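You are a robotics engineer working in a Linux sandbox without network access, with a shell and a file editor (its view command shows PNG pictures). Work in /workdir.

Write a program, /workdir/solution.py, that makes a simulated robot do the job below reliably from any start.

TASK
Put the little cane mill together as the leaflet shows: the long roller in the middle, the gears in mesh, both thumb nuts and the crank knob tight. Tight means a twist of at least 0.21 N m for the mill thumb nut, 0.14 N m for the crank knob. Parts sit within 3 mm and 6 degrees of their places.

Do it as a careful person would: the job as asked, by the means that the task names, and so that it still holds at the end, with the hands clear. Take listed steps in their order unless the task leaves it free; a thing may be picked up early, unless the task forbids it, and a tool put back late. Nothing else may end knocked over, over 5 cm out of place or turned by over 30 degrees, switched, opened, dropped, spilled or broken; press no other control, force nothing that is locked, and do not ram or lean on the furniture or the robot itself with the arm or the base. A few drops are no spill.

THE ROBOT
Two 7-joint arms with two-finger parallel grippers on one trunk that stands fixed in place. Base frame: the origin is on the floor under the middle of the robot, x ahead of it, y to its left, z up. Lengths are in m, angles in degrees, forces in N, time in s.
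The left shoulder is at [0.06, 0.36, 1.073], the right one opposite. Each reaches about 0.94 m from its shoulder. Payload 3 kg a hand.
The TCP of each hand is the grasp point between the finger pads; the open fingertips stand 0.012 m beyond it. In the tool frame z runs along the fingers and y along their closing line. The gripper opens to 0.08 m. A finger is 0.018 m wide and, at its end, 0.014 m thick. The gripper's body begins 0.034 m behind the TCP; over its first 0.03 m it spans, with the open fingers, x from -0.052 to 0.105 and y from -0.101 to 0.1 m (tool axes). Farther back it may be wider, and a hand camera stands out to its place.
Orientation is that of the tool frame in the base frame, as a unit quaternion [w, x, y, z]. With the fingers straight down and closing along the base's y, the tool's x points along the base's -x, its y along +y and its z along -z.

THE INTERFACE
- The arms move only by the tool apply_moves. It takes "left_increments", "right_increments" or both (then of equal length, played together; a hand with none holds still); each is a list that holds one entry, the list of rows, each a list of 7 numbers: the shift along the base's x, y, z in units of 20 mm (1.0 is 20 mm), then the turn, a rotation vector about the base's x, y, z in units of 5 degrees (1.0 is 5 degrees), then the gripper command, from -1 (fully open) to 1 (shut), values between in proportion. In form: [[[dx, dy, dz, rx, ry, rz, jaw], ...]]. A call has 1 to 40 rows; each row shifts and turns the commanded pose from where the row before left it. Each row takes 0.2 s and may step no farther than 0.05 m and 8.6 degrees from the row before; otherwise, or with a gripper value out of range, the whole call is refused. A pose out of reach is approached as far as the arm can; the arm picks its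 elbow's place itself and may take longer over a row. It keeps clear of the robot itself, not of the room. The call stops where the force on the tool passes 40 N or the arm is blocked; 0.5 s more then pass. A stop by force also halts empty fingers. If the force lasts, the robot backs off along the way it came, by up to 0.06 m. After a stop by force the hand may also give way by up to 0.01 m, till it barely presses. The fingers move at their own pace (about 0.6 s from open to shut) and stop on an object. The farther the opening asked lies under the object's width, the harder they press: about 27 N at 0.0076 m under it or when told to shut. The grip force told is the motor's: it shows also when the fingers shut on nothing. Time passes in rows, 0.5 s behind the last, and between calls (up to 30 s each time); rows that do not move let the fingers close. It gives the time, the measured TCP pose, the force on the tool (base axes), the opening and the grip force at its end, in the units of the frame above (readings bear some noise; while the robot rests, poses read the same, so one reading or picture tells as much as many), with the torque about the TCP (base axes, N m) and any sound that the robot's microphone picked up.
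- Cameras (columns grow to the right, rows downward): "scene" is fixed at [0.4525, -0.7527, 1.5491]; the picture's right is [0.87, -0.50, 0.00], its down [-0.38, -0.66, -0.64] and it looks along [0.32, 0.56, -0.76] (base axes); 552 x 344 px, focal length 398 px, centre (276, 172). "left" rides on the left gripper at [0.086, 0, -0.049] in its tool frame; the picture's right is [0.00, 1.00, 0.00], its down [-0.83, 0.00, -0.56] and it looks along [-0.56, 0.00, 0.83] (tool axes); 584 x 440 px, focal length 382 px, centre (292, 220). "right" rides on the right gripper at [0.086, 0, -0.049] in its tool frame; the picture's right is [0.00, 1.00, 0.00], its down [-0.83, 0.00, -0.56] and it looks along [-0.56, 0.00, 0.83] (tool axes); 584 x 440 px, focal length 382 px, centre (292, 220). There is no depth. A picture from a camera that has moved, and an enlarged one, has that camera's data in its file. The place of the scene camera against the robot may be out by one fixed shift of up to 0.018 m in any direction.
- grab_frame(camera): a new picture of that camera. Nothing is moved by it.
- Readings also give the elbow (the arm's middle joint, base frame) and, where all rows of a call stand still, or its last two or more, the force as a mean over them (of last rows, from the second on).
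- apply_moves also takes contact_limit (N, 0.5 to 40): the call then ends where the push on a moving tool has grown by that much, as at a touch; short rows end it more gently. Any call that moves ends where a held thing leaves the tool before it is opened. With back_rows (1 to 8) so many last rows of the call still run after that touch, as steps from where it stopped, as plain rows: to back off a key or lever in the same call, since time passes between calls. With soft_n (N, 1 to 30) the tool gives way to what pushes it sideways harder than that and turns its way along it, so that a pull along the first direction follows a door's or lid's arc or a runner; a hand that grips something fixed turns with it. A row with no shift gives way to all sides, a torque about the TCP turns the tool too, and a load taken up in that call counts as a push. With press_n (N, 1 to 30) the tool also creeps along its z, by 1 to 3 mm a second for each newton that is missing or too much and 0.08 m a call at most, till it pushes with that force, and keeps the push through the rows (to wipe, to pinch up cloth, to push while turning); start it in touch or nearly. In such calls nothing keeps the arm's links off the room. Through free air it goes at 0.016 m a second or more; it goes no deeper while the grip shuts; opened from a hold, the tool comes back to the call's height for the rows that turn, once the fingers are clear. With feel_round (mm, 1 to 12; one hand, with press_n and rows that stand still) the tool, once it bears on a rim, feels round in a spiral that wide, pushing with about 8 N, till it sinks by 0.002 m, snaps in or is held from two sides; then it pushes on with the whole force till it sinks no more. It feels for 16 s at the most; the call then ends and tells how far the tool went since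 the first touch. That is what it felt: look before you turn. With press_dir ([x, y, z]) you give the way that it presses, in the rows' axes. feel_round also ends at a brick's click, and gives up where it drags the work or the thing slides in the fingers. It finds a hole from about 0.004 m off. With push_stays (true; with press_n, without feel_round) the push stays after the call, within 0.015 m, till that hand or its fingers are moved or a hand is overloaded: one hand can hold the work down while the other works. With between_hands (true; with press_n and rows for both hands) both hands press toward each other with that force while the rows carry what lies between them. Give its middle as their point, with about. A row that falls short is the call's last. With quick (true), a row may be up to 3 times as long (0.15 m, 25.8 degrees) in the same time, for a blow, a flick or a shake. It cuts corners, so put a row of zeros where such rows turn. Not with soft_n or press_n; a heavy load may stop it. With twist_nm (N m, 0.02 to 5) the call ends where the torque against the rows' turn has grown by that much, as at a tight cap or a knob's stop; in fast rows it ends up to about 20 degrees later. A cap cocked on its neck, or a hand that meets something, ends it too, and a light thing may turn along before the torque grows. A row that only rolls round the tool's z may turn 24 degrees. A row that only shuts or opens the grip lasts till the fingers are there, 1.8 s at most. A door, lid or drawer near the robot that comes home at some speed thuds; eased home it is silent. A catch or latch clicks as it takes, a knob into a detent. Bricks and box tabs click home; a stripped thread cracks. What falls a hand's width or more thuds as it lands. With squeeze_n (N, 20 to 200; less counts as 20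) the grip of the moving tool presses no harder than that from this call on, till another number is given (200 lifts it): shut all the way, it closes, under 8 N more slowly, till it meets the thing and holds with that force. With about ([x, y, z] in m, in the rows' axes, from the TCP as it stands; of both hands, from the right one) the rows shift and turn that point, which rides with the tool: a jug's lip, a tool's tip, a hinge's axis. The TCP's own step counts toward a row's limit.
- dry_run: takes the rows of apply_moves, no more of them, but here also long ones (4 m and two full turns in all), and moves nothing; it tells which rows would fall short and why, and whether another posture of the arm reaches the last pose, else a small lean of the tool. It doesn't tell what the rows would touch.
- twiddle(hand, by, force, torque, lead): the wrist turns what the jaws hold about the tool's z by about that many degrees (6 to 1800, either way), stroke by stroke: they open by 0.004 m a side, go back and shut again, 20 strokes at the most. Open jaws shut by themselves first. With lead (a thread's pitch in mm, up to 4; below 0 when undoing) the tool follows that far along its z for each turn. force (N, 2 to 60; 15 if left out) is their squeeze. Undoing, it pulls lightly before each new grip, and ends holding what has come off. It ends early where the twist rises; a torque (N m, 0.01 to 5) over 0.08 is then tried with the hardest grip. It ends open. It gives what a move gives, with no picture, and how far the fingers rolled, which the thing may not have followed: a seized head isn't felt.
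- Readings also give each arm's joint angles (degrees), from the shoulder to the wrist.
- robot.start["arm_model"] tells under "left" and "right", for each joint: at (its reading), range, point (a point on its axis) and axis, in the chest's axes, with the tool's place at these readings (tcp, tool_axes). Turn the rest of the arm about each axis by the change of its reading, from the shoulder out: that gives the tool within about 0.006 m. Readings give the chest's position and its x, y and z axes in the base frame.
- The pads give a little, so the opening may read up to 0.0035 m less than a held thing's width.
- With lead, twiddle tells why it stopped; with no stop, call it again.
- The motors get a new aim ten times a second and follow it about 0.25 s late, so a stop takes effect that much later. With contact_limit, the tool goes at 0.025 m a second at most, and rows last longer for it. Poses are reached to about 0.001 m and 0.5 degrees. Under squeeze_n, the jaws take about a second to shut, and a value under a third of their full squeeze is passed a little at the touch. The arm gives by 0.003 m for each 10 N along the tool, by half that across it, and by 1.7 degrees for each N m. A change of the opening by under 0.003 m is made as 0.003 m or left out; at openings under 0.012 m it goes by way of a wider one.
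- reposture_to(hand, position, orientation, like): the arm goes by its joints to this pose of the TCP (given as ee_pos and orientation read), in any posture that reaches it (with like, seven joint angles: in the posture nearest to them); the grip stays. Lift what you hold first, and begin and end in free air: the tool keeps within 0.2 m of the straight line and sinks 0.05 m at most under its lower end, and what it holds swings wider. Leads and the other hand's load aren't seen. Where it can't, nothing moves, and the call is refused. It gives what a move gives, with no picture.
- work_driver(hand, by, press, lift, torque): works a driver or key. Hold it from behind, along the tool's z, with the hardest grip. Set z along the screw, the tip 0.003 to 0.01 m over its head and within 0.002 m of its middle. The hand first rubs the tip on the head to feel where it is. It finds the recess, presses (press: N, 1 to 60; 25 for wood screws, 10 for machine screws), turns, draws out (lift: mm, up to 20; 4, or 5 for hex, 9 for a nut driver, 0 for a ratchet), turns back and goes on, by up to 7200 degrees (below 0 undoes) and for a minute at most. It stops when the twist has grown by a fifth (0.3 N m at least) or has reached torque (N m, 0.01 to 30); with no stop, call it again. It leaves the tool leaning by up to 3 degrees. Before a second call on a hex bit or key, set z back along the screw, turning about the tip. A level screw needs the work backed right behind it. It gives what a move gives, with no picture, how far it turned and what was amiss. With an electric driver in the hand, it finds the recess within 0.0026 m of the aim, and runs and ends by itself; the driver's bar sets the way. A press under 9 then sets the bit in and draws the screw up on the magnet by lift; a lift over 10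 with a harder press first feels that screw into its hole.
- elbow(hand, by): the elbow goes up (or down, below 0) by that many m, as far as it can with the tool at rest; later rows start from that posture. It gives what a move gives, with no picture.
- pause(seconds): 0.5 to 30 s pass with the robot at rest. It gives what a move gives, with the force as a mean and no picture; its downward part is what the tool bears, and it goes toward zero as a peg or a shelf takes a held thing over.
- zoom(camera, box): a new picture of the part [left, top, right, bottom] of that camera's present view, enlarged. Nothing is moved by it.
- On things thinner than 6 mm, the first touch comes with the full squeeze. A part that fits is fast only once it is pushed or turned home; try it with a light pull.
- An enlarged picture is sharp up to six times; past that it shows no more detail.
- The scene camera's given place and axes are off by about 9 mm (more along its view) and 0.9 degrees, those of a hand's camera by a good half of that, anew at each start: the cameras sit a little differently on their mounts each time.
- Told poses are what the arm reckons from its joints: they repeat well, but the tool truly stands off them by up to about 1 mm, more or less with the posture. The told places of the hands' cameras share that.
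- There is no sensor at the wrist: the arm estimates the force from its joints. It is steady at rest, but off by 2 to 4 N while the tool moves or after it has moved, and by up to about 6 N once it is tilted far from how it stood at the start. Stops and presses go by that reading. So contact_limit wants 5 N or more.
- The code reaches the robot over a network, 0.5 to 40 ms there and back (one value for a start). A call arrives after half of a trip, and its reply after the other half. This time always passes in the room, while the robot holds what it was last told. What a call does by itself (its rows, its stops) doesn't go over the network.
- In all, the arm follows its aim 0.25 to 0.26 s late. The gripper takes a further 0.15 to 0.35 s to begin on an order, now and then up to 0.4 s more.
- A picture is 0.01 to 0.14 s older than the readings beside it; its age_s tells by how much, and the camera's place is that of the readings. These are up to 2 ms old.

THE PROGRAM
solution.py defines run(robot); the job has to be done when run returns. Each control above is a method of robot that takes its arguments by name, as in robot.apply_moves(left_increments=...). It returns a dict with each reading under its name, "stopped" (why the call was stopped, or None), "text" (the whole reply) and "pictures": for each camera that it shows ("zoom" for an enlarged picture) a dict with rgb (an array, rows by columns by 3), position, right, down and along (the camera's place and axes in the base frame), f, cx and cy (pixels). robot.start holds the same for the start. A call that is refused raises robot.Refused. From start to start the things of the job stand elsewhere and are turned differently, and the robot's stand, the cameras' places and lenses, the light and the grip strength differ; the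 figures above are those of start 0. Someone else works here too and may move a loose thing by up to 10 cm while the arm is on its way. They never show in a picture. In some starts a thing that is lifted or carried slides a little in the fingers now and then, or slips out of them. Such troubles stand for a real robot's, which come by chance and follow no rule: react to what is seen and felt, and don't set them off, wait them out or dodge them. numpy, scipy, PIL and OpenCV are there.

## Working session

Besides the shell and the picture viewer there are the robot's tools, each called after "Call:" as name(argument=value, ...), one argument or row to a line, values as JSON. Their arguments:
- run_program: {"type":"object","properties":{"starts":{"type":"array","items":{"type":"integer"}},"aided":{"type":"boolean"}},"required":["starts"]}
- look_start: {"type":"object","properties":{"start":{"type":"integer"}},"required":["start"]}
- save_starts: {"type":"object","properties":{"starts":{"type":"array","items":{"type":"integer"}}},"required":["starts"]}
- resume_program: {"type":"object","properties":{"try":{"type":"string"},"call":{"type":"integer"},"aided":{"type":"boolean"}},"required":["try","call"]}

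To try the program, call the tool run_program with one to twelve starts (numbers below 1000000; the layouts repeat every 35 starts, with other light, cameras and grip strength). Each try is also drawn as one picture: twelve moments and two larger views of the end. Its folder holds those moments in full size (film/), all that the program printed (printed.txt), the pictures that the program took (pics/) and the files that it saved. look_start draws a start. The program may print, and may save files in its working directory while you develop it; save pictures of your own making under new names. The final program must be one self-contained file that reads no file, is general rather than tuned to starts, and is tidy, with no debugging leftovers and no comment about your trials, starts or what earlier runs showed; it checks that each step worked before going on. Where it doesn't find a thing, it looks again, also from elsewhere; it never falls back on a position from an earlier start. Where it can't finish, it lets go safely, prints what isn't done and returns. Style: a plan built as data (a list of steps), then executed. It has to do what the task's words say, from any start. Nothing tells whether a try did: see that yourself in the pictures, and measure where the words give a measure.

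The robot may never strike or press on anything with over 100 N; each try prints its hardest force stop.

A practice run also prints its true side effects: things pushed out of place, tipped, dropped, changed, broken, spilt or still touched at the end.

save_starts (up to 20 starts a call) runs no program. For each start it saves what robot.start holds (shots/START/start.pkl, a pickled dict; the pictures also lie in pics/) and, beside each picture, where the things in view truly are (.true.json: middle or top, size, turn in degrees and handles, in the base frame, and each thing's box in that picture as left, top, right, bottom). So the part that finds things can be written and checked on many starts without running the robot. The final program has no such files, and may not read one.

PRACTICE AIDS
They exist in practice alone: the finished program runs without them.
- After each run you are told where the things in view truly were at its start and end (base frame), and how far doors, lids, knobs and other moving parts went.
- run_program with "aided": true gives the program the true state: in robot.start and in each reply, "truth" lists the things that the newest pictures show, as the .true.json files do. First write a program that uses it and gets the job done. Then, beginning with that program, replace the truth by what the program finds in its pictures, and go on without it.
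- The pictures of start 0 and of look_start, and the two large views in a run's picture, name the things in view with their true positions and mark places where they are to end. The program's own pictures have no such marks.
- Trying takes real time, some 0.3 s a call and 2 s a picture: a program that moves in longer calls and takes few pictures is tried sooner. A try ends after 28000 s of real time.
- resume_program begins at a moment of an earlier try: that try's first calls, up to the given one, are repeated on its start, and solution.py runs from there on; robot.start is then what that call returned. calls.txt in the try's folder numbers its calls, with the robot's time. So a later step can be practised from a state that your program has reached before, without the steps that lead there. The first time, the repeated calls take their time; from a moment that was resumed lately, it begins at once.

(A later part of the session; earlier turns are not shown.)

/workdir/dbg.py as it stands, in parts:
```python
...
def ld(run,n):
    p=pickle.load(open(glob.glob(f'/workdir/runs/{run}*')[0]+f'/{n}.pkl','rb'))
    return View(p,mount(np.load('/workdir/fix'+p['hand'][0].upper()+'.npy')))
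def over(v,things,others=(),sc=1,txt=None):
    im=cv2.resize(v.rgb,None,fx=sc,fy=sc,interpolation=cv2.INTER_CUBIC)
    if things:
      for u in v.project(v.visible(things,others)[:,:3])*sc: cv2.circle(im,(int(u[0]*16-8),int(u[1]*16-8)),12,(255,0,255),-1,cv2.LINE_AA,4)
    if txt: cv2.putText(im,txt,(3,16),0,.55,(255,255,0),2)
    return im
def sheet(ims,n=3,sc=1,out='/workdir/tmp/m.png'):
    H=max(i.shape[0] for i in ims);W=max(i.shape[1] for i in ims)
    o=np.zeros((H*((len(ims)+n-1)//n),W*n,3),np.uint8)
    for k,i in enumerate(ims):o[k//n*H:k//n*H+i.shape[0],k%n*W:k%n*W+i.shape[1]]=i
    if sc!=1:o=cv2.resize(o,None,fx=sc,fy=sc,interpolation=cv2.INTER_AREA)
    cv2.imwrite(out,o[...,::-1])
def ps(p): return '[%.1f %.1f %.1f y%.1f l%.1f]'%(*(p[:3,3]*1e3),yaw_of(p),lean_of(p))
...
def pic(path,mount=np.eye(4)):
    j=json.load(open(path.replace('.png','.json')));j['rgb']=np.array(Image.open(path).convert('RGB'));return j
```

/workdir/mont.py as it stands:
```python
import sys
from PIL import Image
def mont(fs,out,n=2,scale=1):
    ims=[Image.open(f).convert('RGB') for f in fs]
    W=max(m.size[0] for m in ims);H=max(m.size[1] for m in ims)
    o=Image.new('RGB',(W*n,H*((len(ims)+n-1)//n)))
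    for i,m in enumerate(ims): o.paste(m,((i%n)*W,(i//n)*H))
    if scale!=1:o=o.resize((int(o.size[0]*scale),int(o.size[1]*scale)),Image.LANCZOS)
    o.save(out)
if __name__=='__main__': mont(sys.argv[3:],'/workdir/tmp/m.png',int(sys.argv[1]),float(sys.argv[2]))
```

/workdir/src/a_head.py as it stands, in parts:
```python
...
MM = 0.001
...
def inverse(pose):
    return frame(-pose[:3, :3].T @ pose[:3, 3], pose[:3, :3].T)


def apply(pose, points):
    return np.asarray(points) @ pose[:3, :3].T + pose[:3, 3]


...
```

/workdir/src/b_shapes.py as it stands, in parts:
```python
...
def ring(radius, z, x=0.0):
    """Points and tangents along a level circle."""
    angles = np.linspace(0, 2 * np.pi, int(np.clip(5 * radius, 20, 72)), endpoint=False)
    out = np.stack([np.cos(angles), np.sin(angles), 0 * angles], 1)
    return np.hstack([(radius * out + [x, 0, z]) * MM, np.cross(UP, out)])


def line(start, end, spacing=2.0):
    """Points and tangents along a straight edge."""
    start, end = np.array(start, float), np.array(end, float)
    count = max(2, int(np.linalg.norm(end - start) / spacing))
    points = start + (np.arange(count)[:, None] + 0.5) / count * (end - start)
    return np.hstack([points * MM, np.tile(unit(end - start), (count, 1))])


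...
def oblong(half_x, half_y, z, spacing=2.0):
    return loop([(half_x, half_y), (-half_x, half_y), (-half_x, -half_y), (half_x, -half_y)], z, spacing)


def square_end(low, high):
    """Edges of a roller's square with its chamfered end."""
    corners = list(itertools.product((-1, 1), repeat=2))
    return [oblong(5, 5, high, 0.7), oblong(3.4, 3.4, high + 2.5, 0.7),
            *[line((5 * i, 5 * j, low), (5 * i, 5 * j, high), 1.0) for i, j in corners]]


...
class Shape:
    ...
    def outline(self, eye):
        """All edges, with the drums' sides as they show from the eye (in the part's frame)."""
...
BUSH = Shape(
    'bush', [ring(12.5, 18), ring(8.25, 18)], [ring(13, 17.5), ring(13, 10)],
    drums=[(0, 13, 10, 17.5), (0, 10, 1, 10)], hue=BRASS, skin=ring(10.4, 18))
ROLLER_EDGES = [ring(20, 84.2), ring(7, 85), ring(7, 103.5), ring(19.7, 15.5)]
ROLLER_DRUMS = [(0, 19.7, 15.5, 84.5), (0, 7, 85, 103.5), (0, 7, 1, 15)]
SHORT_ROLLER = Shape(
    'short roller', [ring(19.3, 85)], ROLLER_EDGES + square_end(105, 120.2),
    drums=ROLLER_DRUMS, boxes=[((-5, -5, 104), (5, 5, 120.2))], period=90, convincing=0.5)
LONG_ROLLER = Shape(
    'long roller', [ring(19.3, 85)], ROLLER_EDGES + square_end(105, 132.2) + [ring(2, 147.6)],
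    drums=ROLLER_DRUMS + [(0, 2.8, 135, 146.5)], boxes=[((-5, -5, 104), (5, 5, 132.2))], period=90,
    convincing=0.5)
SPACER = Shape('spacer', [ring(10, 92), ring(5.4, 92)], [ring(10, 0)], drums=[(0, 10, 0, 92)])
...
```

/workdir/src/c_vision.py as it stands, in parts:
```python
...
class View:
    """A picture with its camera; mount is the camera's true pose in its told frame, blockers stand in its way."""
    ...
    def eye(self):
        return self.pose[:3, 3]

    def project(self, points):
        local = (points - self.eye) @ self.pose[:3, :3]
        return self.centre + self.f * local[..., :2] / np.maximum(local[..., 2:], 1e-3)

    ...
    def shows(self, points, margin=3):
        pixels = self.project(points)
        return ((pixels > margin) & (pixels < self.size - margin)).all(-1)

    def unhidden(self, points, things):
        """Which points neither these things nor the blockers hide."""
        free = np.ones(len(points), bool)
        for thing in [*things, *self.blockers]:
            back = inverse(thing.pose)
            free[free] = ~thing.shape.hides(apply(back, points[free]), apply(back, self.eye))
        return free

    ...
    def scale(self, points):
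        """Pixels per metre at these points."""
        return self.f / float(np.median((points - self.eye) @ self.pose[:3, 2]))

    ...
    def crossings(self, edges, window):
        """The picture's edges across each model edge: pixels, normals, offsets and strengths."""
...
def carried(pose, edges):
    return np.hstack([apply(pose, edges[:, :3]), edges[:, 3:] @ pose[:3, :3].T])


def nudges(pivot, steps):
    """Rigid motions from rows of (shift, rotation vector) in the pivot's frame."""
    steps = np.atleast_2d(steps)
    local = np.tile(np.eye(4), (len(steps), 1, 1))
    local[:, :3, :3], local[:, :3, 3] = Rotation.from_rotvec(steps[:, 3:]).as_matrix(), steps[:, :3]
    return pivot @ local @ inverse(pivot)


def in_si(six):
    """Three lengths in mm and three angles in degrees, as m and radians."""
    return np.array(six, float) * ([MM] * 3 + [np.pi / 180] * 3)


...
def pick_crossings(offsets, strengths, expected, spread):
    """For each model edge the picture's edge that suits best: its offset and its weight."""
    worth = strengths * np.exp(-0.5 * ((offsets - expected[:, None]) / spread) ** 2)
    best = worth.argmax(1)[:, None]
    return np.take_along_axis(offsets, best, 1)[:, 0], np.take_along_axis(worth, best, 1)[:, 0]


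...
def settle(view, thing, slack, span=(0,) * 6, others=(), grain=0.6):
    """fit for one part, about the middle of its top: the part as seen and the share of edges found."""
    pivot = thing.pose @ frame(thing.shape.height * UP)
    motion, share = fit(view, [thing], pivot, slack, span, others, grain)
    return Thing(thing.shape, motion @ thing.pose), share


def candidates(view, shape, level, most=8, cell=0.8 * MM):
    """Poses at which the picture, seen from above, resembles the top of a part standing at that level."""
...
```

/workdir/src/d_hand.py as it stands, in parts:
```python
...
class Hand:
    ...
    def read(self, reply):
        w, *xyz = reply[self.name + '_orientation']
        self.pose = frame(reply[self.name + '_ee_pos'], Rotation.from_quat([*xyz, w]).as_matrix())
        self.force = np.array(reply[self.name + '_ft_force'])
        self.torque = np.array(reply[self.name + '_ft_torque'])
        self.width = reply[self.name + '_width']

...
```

```bash
cd /workdir && cat runs/011_start0/log.txt runs/011_start14/log.txt | cut -c1-220; tail -3 runs/011_start0/calls.txt | cut -c1-200
```

```text
  59   24.9 lacking ['bush'] real 34
  62   27.5    mount [-0.3  1.9  1.2] [0.77 0.04 0.01] err 0.29 z 8.3
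  66   31.4    mount [6.2 2.9 1.8] [0.53 0.09 0.  ] err 0.31 z 8.4
  70   36.0    mount [4.8 0.9 9.1] [0.62 0.3  0.02] err 0.31 z 0.9
  74   40.8    mount [4.7 0.3 9.7] [0.5  0.29 0.11] err 0.32 z 0.5
  78   45.6    mount [4.7 0.8 9.5] [0.57 0.29 0.04] err 0.32 z 0.9
  78   45.6 real 49
 107   68.0 lacking [] real 78
 111   75.2    mount [ 0.2 -2.1 -1.5] [-1.11 -0.11 -0.06] err 0.15 z -4.1
 115   79.0    mount [-1.8 -4.4 -3. ] [-0.54 -0.53  0.43] err 0.18 z -5.4
 119   83.4    mount [-3.  -2.2 -6.7] [-0.48 -0.17 -0.03] err 0.18 z -1.2
 121   86.4    mount [-2.7 -1.2 -7.2] [-0.32 -0.15 -0.07] err 0.18 z -0.5
 124   90.0    mount [-2.6 -0.8 -7.5] [-0.27 -0.18 -0.08] err 0.21 z -0.1
 124   90.0 real 90
 124   90.0 crank [808.3 -316.2 728.3 y-89.5 l0.0]
 124   90.0 crank knob [656.1 -500.0 731.7 y-23.6 l0.0]
 124   90.0 top plate [739.9 -419.8 741.5 y90.1 l0.0]
 124   90.0 thumb nut [654.5 -419.9 734.2 y16.4 l0.0]
 124   90.0 spacer [869.5 -461.0 725.3 y8.4 l0.0]
 124   90.0 spacer [869.7 -521.0 725.1 y-2.2 l0.0]
 124   90.0 thumb nut [654.4 -334.8 734.0 y3.7 l0.0]
 124   90.0 bush [709.2 246.3 734.5 y-19.0 l0.0]
 124   90.0 bush [746.5 119.3 735.2 y-8.0 l0.0]
 124   90.0 gear [640.5 76.9 735.0 y0.4 l0.0]
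 124   90.0 gear [640.0 161.4 734.9 y0.4 l0.0]
 124   90.0 gear [639.5 245.8 734.7 y0.3 l0.0]
 124   90.0 short roller [852.4 156.5 742.8 y0.5 l0.0]
 124   90.0 long roller [853.1 69.9 742.9 y-0.2 l0.0]
 124   90.0 short roller [850.0 242.2 743.8 y0.8 l0.0]
 126   93.3    tow [777.5 -136.0 729.4 y95.1 l0.0] short 117.7 room 20.0 (-1, array([-70.,   0.,   0.]))
 131  100.9    fit refit base 0.95 d [ 0.4 -0.7  0.5] [0.2 0.  0.1] [778.0 -135.6 729.9 y95.2 l0.2]
 142  115.6    tow [742.7 -143.4 729.7 y76.2 l0.0] short 83.3 room 8.0 (-1, array([-87.,  23.,   0.]))
 147  122.8    fit refit base 0.91 d [ 0.2 -0.3 -0.4] [0.2 0.  0. ] [742.9 -143.3 729.4 y76.3 l0.2]
 158  138.3    tow [696.9 -139.7 730.0 y52.5 l0.0] short 29.1 room 12.0 (1, array([-126.,   34.,    0.]))
 163  145.7    fit refit base 0.93 d [ 0.7 -0.2  0.2] [ 0.1  0.2 -0.2] [697.2 -139.3 730.2 y52.3 l0.2]
 167  155.9    ! apply_moves {} stopped in row 23 (right hand): the held thing left the tool; the commanded pose is now the measured one 
 173  161.5    tow [650.9 -128.5 730.0 y77.2 l0.0] short 4.5 room 12.0 (1, array([-60.,   0.,   0.]))
 179  173.1    fit refit base 0.89 d [-2.  -1.2  0.2] [ 0.1  0.2 -0.1] [651.5 -130.9 730.2 y77.1 l0.2]
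 189  191.4    tow [622.1 -125.8 730.5 y92.5 l0.0] short -9.6 room 12.0 None
 189  191.4 real 159
  64   22.0 lacking ['bush'] real 41
  68   27.4    mount [-0.6  2.   2.2] [0.9  0.15 0.08] err 0.36 z 8.3
  72   31.4    mount [4.6 8.  3.4] [ 0.45 -0.18 -0.16] err 0.41 z 9.2
  76   36.0    mount [ 3.7  4.7 12. ] [ 0.44 -0.15  0.67] err 0.41 z -0.2
  80   40.9    mount [ 3.6  4.1 12.5] [ 0.35 -0.16  0.6 ] err 0.42 z -0.5
  84   45.8    mount [ 3.5  4.  12.6] [ 0.33 -0.13  0.69] err 0.41 z -0.5
  84   45.8 real 56
 112   65.0 lacking [] real 79
 116   68.4    mount [ 0.8 -0.8  0.8] [-0.37 -0.18 -0.09] err 0.18 z 3.0
 120   72.4    mount [3.  2.4 0.9] [-0.14 -0.44  0.16] err 0.18 z 2.8
 124   76.7    mount [0.9 2.6 2.7] [-0.04  0.06 -0.88] err 0.21 z 1.1
 128   81.2    mount [1.3 3.5 2.1] [ 0.13  0.07 -0.92] err 0.20 z 1.9
 132   85.6    mount [1.2 3.7 1.8] [ 0.15  0.1  -0.95] err 0.21 z 2.1
 132   85.6 real 92
 132   85.6 spacer [863.2 -487.4 734.7 y7.4 l0.0]
 132   85.6 spacer [865.8 -427.2 734.1 y-1.5 l0.0]
 132   85.6 top plate [742.7 -377.4 743.8 y89.0 l0.0]
 132   85.6 thumb nut [657.5 -375.8 736.3 y-3.5 l0.0]
 132   85.6 crank knob [651.5 -461.4 734.2 y-1.0 l0.0]
 132   85.6 thumb nut [659.0 -290.8 736.2 y2.3 l0.0]
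 132   85.6 crank [807.5 -281.7 739.1 y-92.0 l0.0]
 132   85.6 bush [761.5 130.2 733.2 y-10.4 l0.0]
 132   85.6 bush [709.1 168.2 733.5 y-1.9 l0.0]
 132   85.6 short roller [858.1 189.1 742.7 y-5.6 l0.0]
 132   85.6 short roller [848.6 104.1 743.7 y-2.3 l0.0]
 132   85.6 long roller [867.4 273.1 744.5 y-3.1 l0.0]
 132   85.6 gear [665.7 297.9 733.6 y83.2 l0.0]
 132   85.6 gear [655.8 214.5 733.5 y83.2 l0.0]
 132   85.6 gear [645.8 131.1 733.5 y83.2 l0.0]
 137   94.2    tow [827.4 -133.7 731.3 y171.1 l0.0] short 169.0 room 36.0 (1, array([-113.,   65.,    0.]))
 142  102.3    fit refit base 0.92 d [ 0.3 -0.8  0.1] [ 0.   0.1 -0. ] [827.3 -132.8 731.4 y171.1 l0.1]
 146  110.3    ! apply_moves {} stopped in row 13 (right hand): the held thing left the tool; the commanded pose is now the measured one 
 150  114.3    tow [794.3 -125.2 731.5 y164.2 l0.0] short 138.1 room 32.0 (1, array([-92.,  92.,   0.]))
 155  122.6    fit refit base 0.93 d [-0.7 -0.2  0.2] [ 0.1  0.2 -0. ] [795.1 -125.3 731.7 y164.2 l0.2]
 159  130.8    ! apply_moves {} stopped in row 10 (right hand): the held thing left the tool; the commanded pose is now the measured one 
 165  136.1    tow [781.0 -116.0 731.9 y159.3 l0.0] short 122.9 room 36.0 (-1, array([-106.,  106.,    0.]))
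 170  143.9    fit refit base 0.84 d [-0.5  0.2 -0.6] [ 0.2 -0.3  0.3] [781.0 -116.5 731.4 y159.6 l0.4]
 174  152.3    ! apply_moves {} stopped in row 13 (right hand): the force on the tool passed its limit at 40 N (the readings are from after the stop); the commanded pose is now the measured one 
 180  157.9    tow [762.1 -95.1 731.9 y165.0 l0.0] short 94.7 room 64.0 (1, array([-78.,  78.,   0.]))
 184  169.2    fit refit base 0.89 d [ 0.7  1.1 -5.6] [-0.1 -0.  -0.4] [761.1 -95.9 726.3 y164.6 l0.1]
 188  177.8    ! apply_moves {} stopped in row 16 (left hand): the held thing left the tool; the commanded pose is now the measured one 
 195  188.8    tow [716.8 -73.7 732.2 y151.0 l0.0] short 46.9 room 40.0 (-1, array([-35.,  61.,   0.]))
 199  195.8    fit refit base 0.91 d [ 0.9  0.4 -0.3] [ 0.1 -0.1  0.2] [715.6 -73.7 731.9 y151.1 l0.2]
 203  204.2    ! apply_moves {} stopped in row 13 (right hand): the held thing left the tool; the commanded pose is now the measured one 
 208  208.9    tow [704.0 -51.2 732.0 y158.1 l0.0] short 23.3 room 30.4 (-1, array([-26.,  15.,   0.]))
 213  215.9    fit refit base 0.90 d [0.7 0.4 0.1] [ 0.1 -0.1  0.1] [703.0 -51.4 732.1 y158.3 l0.1]
 217  223.2    ! apply_moves {} stopped in row 7 (right hand): the held thing left the tool; the commanded pose is now the measured one 
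 223  228.9    tow [702.4 -49.3 731.2 y158.5 l0.0] short 20.9 room 30.4 (1, array([-26.,  15.,   0.]))
 229  242.0    fit refit base 0.86 d [ 1.3  1.5 -5. ] [-0.1 -0.  -0.4] [700.7 -50.0 726.3 y158.1 l0.1]
 236  251.9 Traceback (most recent call last):
  File "solution.py", line 1045, in run
    draw_base_near(b); log('real %.0f'%(_time.time()-_T0))
    ~~~~~~~~~~~~~~^^^
  File "solution.py", line 991, in draw_base_near
    raise Trouble('the base could not be drawn within reach')
<run_path>.Trouble: the base could not be drawn within reach

187 188.9 s apply_moves
188 191.4 s apply_moves
189 191.4 s grab_frame
```

```bash
cd /workdir && ls runs/011_start0/pics | grep png | head -40 | tr '\n' ' '; python3 mont.py 4 0.6 $(ls runs/011_start0/pics/*zoom.png | head -12) runs/011_start0/pics/07{0,8}_left.png runs/011_start14/o0170* runs/011_start14/o0184*
```

```text
000_left.png 000_right.png 000_scene.png 004_left.png 010_left.png 011_zoom.png 012_zoom.png 013_zoom.png 014_zoom.png 015_zoom.png 017_zoom.png 018_zoom.png 019_zoom.png 020_zoom.png 021_zoom.png 022_zoom.png 023_zoom.png 024_zoom.png 025_zoom.png 026_zoom.png 027_zoom.png 032_left.png 033_zoom.png 034_zoom.png 035_zoom.png 036_zoom.png 037_zoom.png 038_zoom.png 039_zoom.png 040_zoom.png 045_left.png 046_zoom.png 047_zoom.png 048_zoom.png 049_zoom.png 050_zoom.png 051_zoom.png 052_zoom.png 053_zoom.png 057_left.png Traceback (most recent call last):
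  File "/workdir/mont.py", line 10, in <module>
    if __name__=='__main__': mont(sys.argv[3:],'/workdir/tmp/m.png',int(sys.argv[1]),float(sys.argv[2]))
                             ~~~~^^^^^^^^^^^^^^^^^^^^^^^^^^^^^^^^^^^^^^^^^^^^^^^^^^^^^^^^^^^^^^^^^^^^^^^
  File "/workdir/mont.py", line 4, in mont
    ims=[Image.open(f).convert('RGB') for f in fs]
         ~~~~~~~~~~^^^
    fp = builtins.open(filename, "rb")
FileNotFoundError: [Errno 2] No such file or directory: 'runs/011_start0/pics/070_left.png'
```

View /workdir/tmp/m.png

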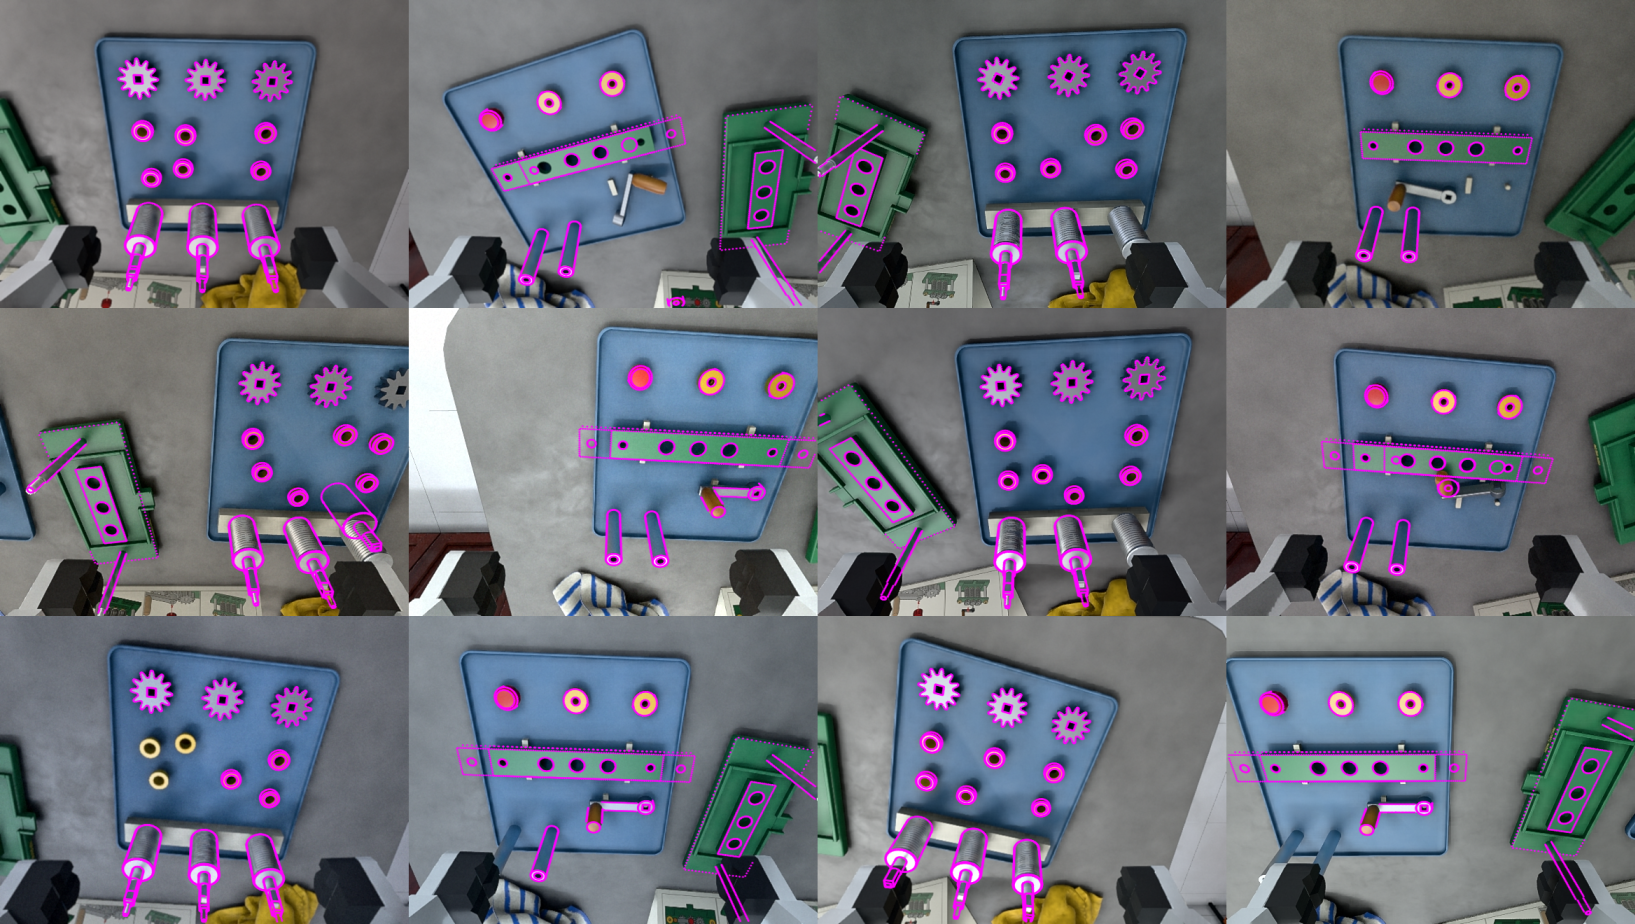

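```bash
cd /workdir && ls runs/005*/*.pkl runs/006*/*.pkl | xargs -n1 basename | tr '\n' ' '; cat > t2.py <<'EOF'
exec(open('dbg.py').read())
ims=[]
M=nudges(np.eye(4),in_si((4.7,.8,9.5,.57,.29,.04)))[0]
for f in ('014','015','017','019','022','025'):
    v=View(pic(f'runs/011_start0/pics/{f}_zoom.png'),M)
    for sh,l in ((BUSH,.7345),(SHORT_ROLLER,.7365)):
        c=candidates(v,sh,l,1)
        if c:
            t,s=settle(v,c[0][0],(3,3,3,0,0,10),(2,2,0,0,0,45 if sh.period else 0));print(f,sh.name,ps(t.pose),s);ims.append(over(v,[t],txt=f+' %.2f'%s));break
    else: ims.append(v.rgb)
sheet(ims,3,.8)
EOF
python3 t2.py
```

```text
a1.pkl a2.pkl a2z.pkl a3.pkl a3z.pkl a4.pkl a4z.pkl a5.pkl a6.pkl a6z.pkl b1.pkl b2.pkl b2z.pkl b3.pkl b3z.pkl b4.pkl b5.pkl b5z.pkl b6.pkl b6z.pkl b7.pkl c0.pkl c1.pkl c2.pkl c3.pkl c4.pkl c5.pkl c6.pkl c7.pkl d0.pkl d1.pkl d2.pkl d3.pkl d4.pkl d5.pkl e0.pkl f0.pkl f1.pkl f2.pkl f3.pkl f4.pkl g0.pkl g1.pkl h0.pkl k0.pkl k1.pkl k1R.pkl k2.pkl k3.pkl n0.pkl n1.pkl r0.pkl r1.pkl r2.pkl 014 bush [710.6 76.6 734.1 y-0.4 l0.0] 0.8450704225352113
015 bush [770.1 77.1 734.7 y-1.1 l0.0] 0.9342723004694836
017 bush [716.5 188.4 734.5 y0.0 l0.0] 0.8215962441314554
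019 bush [709.4 246.2 734.1 y-0.3 l0.0] 0.8262910798122066
022 short roller [851.3 77.4 735.8 y-1.0 l0.0] 0.5291576673866091
025 short roller [851.1 77.4 736.0 y-1.2 l0.0] 0.5701943844492441
```

View /workdir/tmp/m.png

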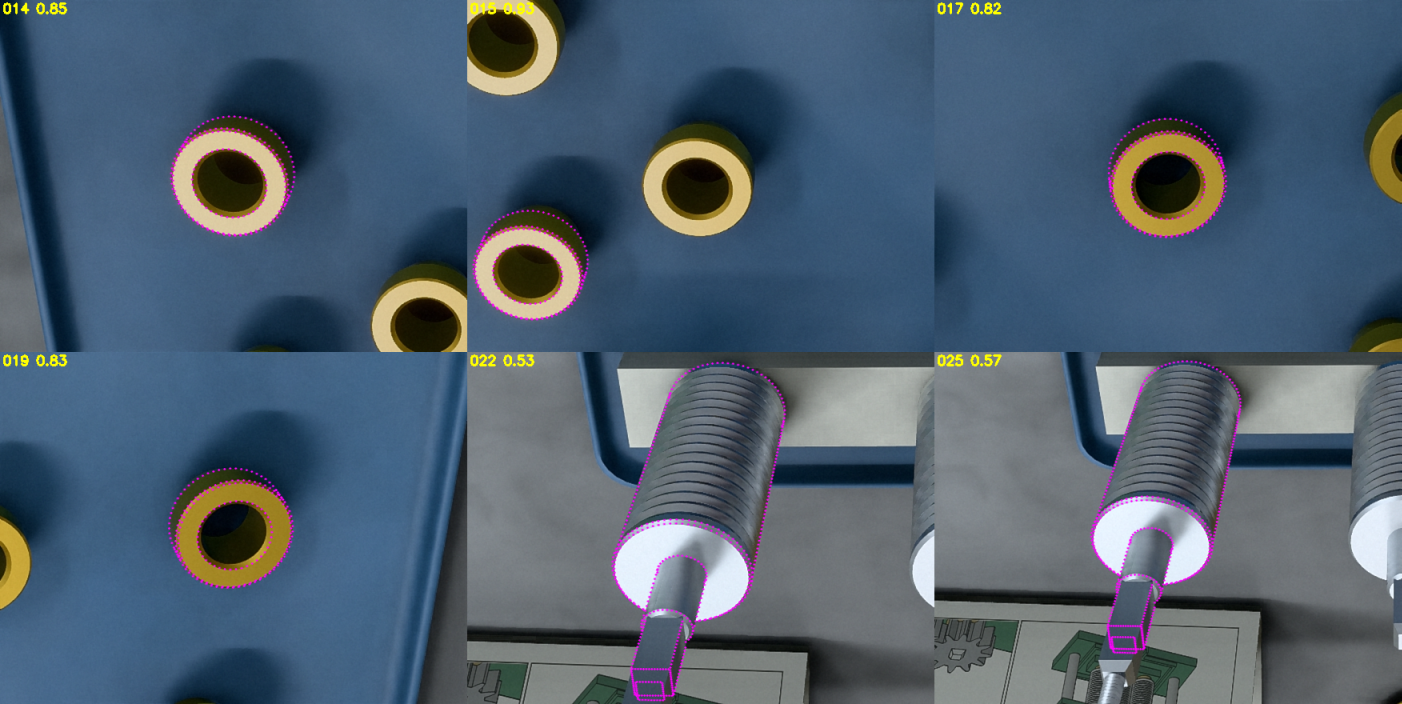

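```bash
cd /workdir && cat >> dbg.py <<'EOF'
def groups(v,t,G,others=(),win=None):
    """per edge group: n, share, median signed offset in mm (outward from projected axis)"""
    k=v.scale(t.hull)*MM
    for name,E in G:
        e=carried(t.pose,E);e=e[v.shows(e[:,:3])];e=e[v.unhidden(e[:,:3],[t,*others])]
        if len(e)<3: continue
        px,n,off,st=v.crossings(e,win or 1.2*k);o,w=pick_crossings(off,st,np.zeros(len(e)),.7*k)
        c=v.project(apply(t.pose,E[:,:3].mean(0)*[1,1,1] if np.ptp(E[:,2])<1e-6 else np.c_[0*E[:,:2],E[:,2]].mean(0)))
        sg=np.sign(((px-c)*n).sum(1));o=o*sg/k;ok=w>.2
        print('   %-14s n%3d found %.2f  off %s'%(name,len(e),ok.mean(),np.percentile(o[ok],[15,50,85]).round(2) if ok.any() else ''))
EOF
cat > t2.py <<'EOF'
exec(open('dbg.py').read())
ims=[]
for n in ('r0','r1','r2'):
    v=ld('006',n)
    best=None
    for sh in (SHORT_ROLLER,LONG_ROLLER):
      for c,_ in candidates(v,sh,.736,3):
        t,s=settle(v,c,(3,3,3,0,0,10),(2,2,0,0,0,45))
        if best is None or s>best[1]: best=(t,s)
    if best is None: ims.append(v.rgb);continue
    t,s=best;print(n,t.shape.name,ps(t.pose),s,v.scale(t.hull)*MM);ims.append(over(v,[t],sc=1))
    o=t.shape.outline(apply(inverse(t.pose),v.eye))[len(t.shape.edges):]
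    groups(v,t,[('top19.3',ring(19.3,85)),('20@84.2',ring(20,84.2)),('7@85',ring(7,85)),('7@103.5',ring(7,103.5)),('19.7@15.5',ring(19.7,15.5))]+list(zip(['sq','cham','e','e','e','e'],square_end(105,120.2 if t.shape is SHORT_ROLLER else 132.2)))+[('sides',o[:92]),('jsides',o[92:116])])
    ims.append(v.rgb)
sheet(ims,2,1)
EOF
python3 t2.py
```

```text
r1 long roller [851.9 76.7 735.4 y-0.1 l0.0] 0.6626262626262627 3.3958386611025824
   top19.3        n 63 found 1.00  off [-0.28 -0.    0.29]
   20@84.2        n 63 found 1.00  off [-0.2   0.15  0.3 ]
   7@85           n 20 found 1.00  off [-0.22 -0.14 -0.06]
   7@103.5        n 23 found 1.00  off [-0.47  0.03  0.13]
   19.7@15.5      n 18 found 1.00  off [-0.19  0.21  0.31]
   sq             n 49 found 1.00  off [-0.32  0.05  0.11]
   cham           n 27 found 1.00  off [-0.19  0.1   0.19]
   e              n 27 found 1.00  off [-0.23 -0.18 -0.13]
   e              n 27 found 1.00  off [-0.14 -0.1  -0.08]
   e              n 27 found 1.00  off [-0.19 -0.16 -0.12]
   sides          n 92 found 1.00  off [0.21 0.43 0.62]
   jsides         n 24 found 1.00  off [-0.09 -0.05 -0.01]
r2 short roller [851.4 161.3 735.8 y-0.1 l0.0] 0.6620879120879121 4.047745353665098
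   top19.3        n 63 found 0.98  off [-0.21 -0.02  0.23]
   20@84.2        n 63 found 1.00  off [-0.15  0.24  0.38]
   7@85           n 20 found 0.95  off [-0.16 -0.12  0.01]
   7@103.5        n 22 found 1.00  off [-0.    0.13  0.18]
   sq             n 56 found 0.84  off [-0.01  0.07  0.65]
   cham           n 36 found 1.00  off [-0.08 -0.02  0.04]
   e              n 15 found 1.00  off [-0.2  -0.17 -0.04]
   e              n 15 found 1.00  off [-0.06 -0.03  0.02]
   e              n 15 found 1.00  off [-0.18 -0.16  0.06]
   sides          n 35 found 1.00  off [0.11 0.48 0.6 ]
   jsides         n 24 found 1.00  off [-0.07  0.02  0.08]
```

View /workdir/tmp/m.png

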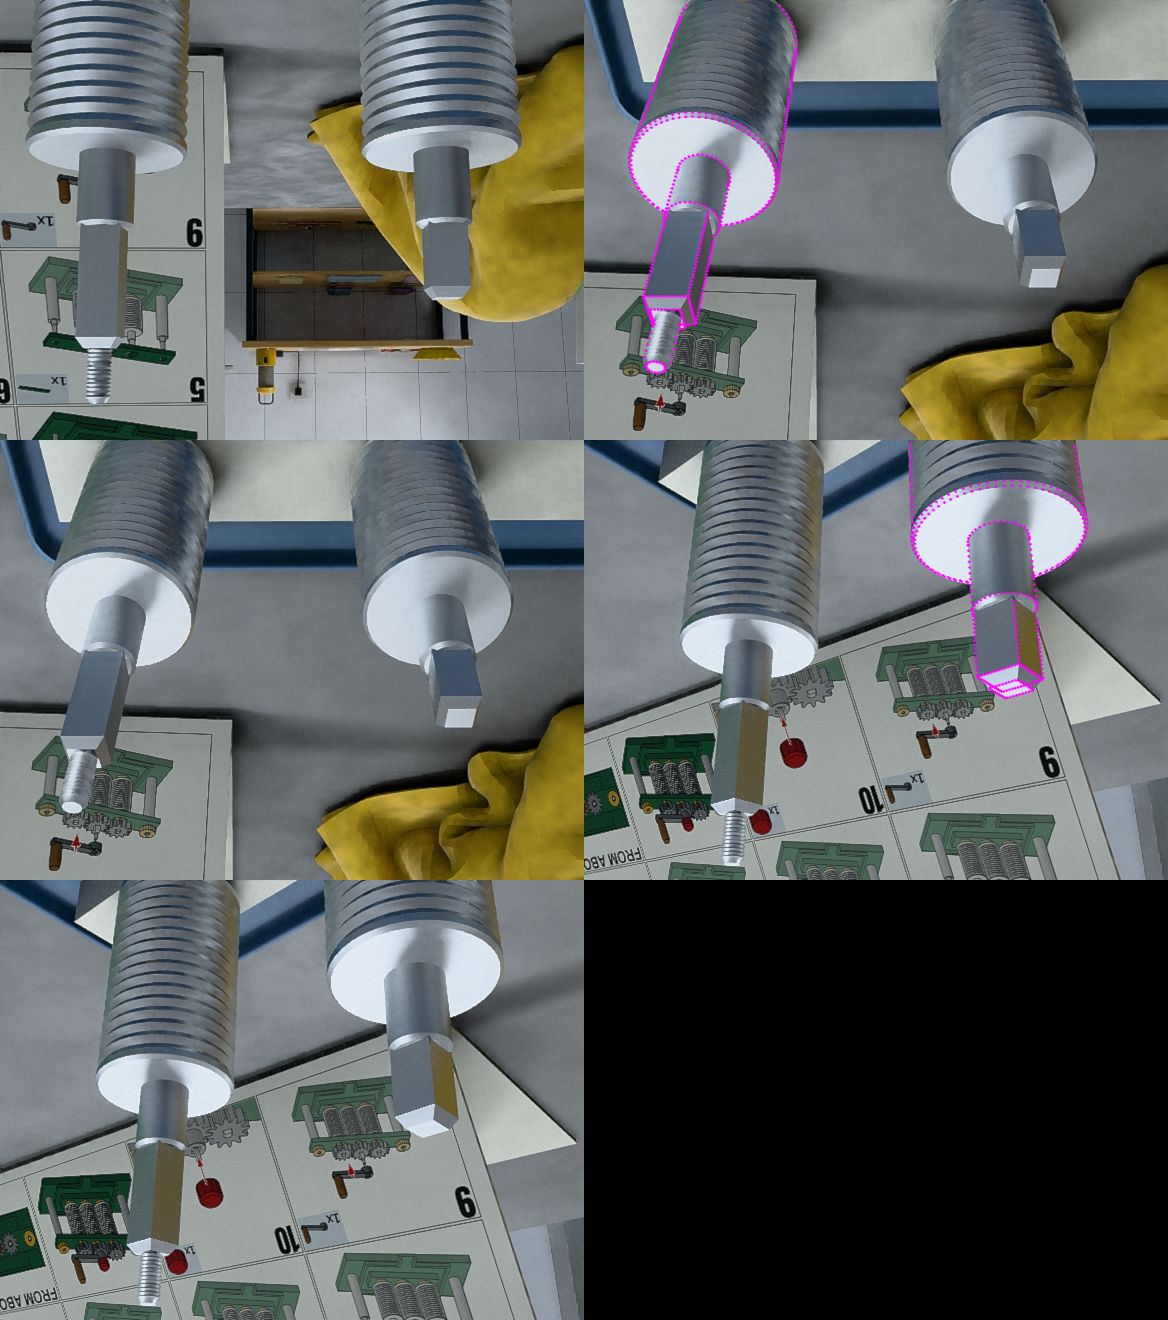

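```bash
cd /workdir && python3 - <<'EOF'
s=open('src/b_shapes.py').read()
s=s.replace("ring(20, 84.2), ring(7, 85), ring(7, 103.5), ring(19.7, 15.5)]","ring(20, 84), ring(7, 85), ring(7, 103.5), ring(20, 16)]")
s=s.replace("[(0, 19.7, 15.5, 84.5), (0, 7, 85, 103.5), (0, 7, 1, 15)]","[(0, 20, 15.7, 84.2), (0, 19.1, 84.2, 85), (0, 7, 85, 103.5), (0, 7, 1, 15)]")
s=s.replace("ring(19.3, 85)","ring(19, 85)")
s=s.replace("[oblong(5, 5, high, 0.7), oblong(3.4, 3.4, high + 2.5, 0.7),","[oblong(4.9, 4.9, high, 0.7), oblong(3.4, 3.4, high + 2.5, 0.7),")
s=s.replace("line((5 * i, 5 * j, low), (5 * i, 5 * j, high), 1.0)","line((4.9 * i, 4.9 * j, low), (4.9 * i, 4.9 * j, high), 1.0)")
s=s.replace("boxes=[((-5, -5, 104), (5, 5, 120.2))], period=90, convincing=0.5)","boxes=[((-4.9, -4.9, 104), (4.9, 4.9, 120.2)), ((-3.5, -3.5, 120), (3.5, 3.5, 122.7))],\n    period=90, convincing=0.5)")
s=s.replace("boxes=[((-5, -5, 104), (5, 5, 132.2))], period=90,\n    convincing=0.5)","\n    boxes=[((-4.9, -4.9, 104), (4.9, 4.9, 132.2)), ((-3.5, -3.5, 132), (3.5, 3.5, 134.7))], period=90, convincing=0.5)").replace(", \n",",\n")
open('src/b_shapes.py','w').write(s)
s=open('t2.py').read()
s=s.replace("19.3,85","19,85").replace("20,84.2)","20,84)").replace("19.7,15.5)","20,16)")
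open('t2.py','w').write(s)
EOF
python3 t2.py
```

```text
r1 long roller [851.6 76.8 735.6 y-0.0 l0.0] 0.7717171717171717 3.480988280345859
   top19.3        n 63 found 1.00  off [-0.11  0.21  0.56]
   20@84.2        n 63 found 1.00  off [-0.14 -0.04  0.37]
   7@85           n 20 found 1.00  off [-0.31 -0.21 -0.09]
   7@103.5        n 24 found 1.00  off [-0.45 -0.04  0.15]
   19.7@15.5      n 18 found 1.00  off [-0.16 -0.03  0.19]
   sq             n 46 found 1.00  off [-0.21  0.16  0.18]
   cham           n 27 found 1.00  off [-0.18  0.09  0.17]
   e              n 27 found 1.00  off [-0.08 -0.05  0.01]
   e              n 27 found 1.00  off [-0.06 -0.01  0.01]
   e              n 27 found 1.00  off [-0.06 -0.01  0.02]
   sides          n 92 found 1.00  off [-0.04  0.11  0.26]
   jsides         n 24 found 1.00  off [-0.09 -0.05 -0.02]
r2 short roller [851.1 161.5 736.0 y-0.1 l0.0] 0.7392550143266475 4.106784347683287
   top19.3        n 63 found 0.98  off [-0.08  0.24  0.46]
   20@84.2        n 63 found 1.00  off [-0.11  0.02  0.52]
   7@85           n 20 found 0.95  off [-0.25 -0.19 -0.02]
   7@103.5        n 22 found 1.00  off [-0.03  0.08  0.12]
   sq             n 38 found 0.97  off [0.05 0.13 0.37]
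   cham           n 36 found 1.00  off [-0.09 -0.03  0.03]
   e              n 15 found 1.00  off [-0.06 -0.02  0.07]
   e              n 15 found 1.00  off [-0.03  0.    0.04]
   e              n 15 found 1.00  off [-0.08 -0.04  0.1 ]
   sides          n 36 found 1.00  off [0.03 0.12 0.26]
   jsides         n 24 found 1.00  off [-0.08  0.    0.1 ]
```

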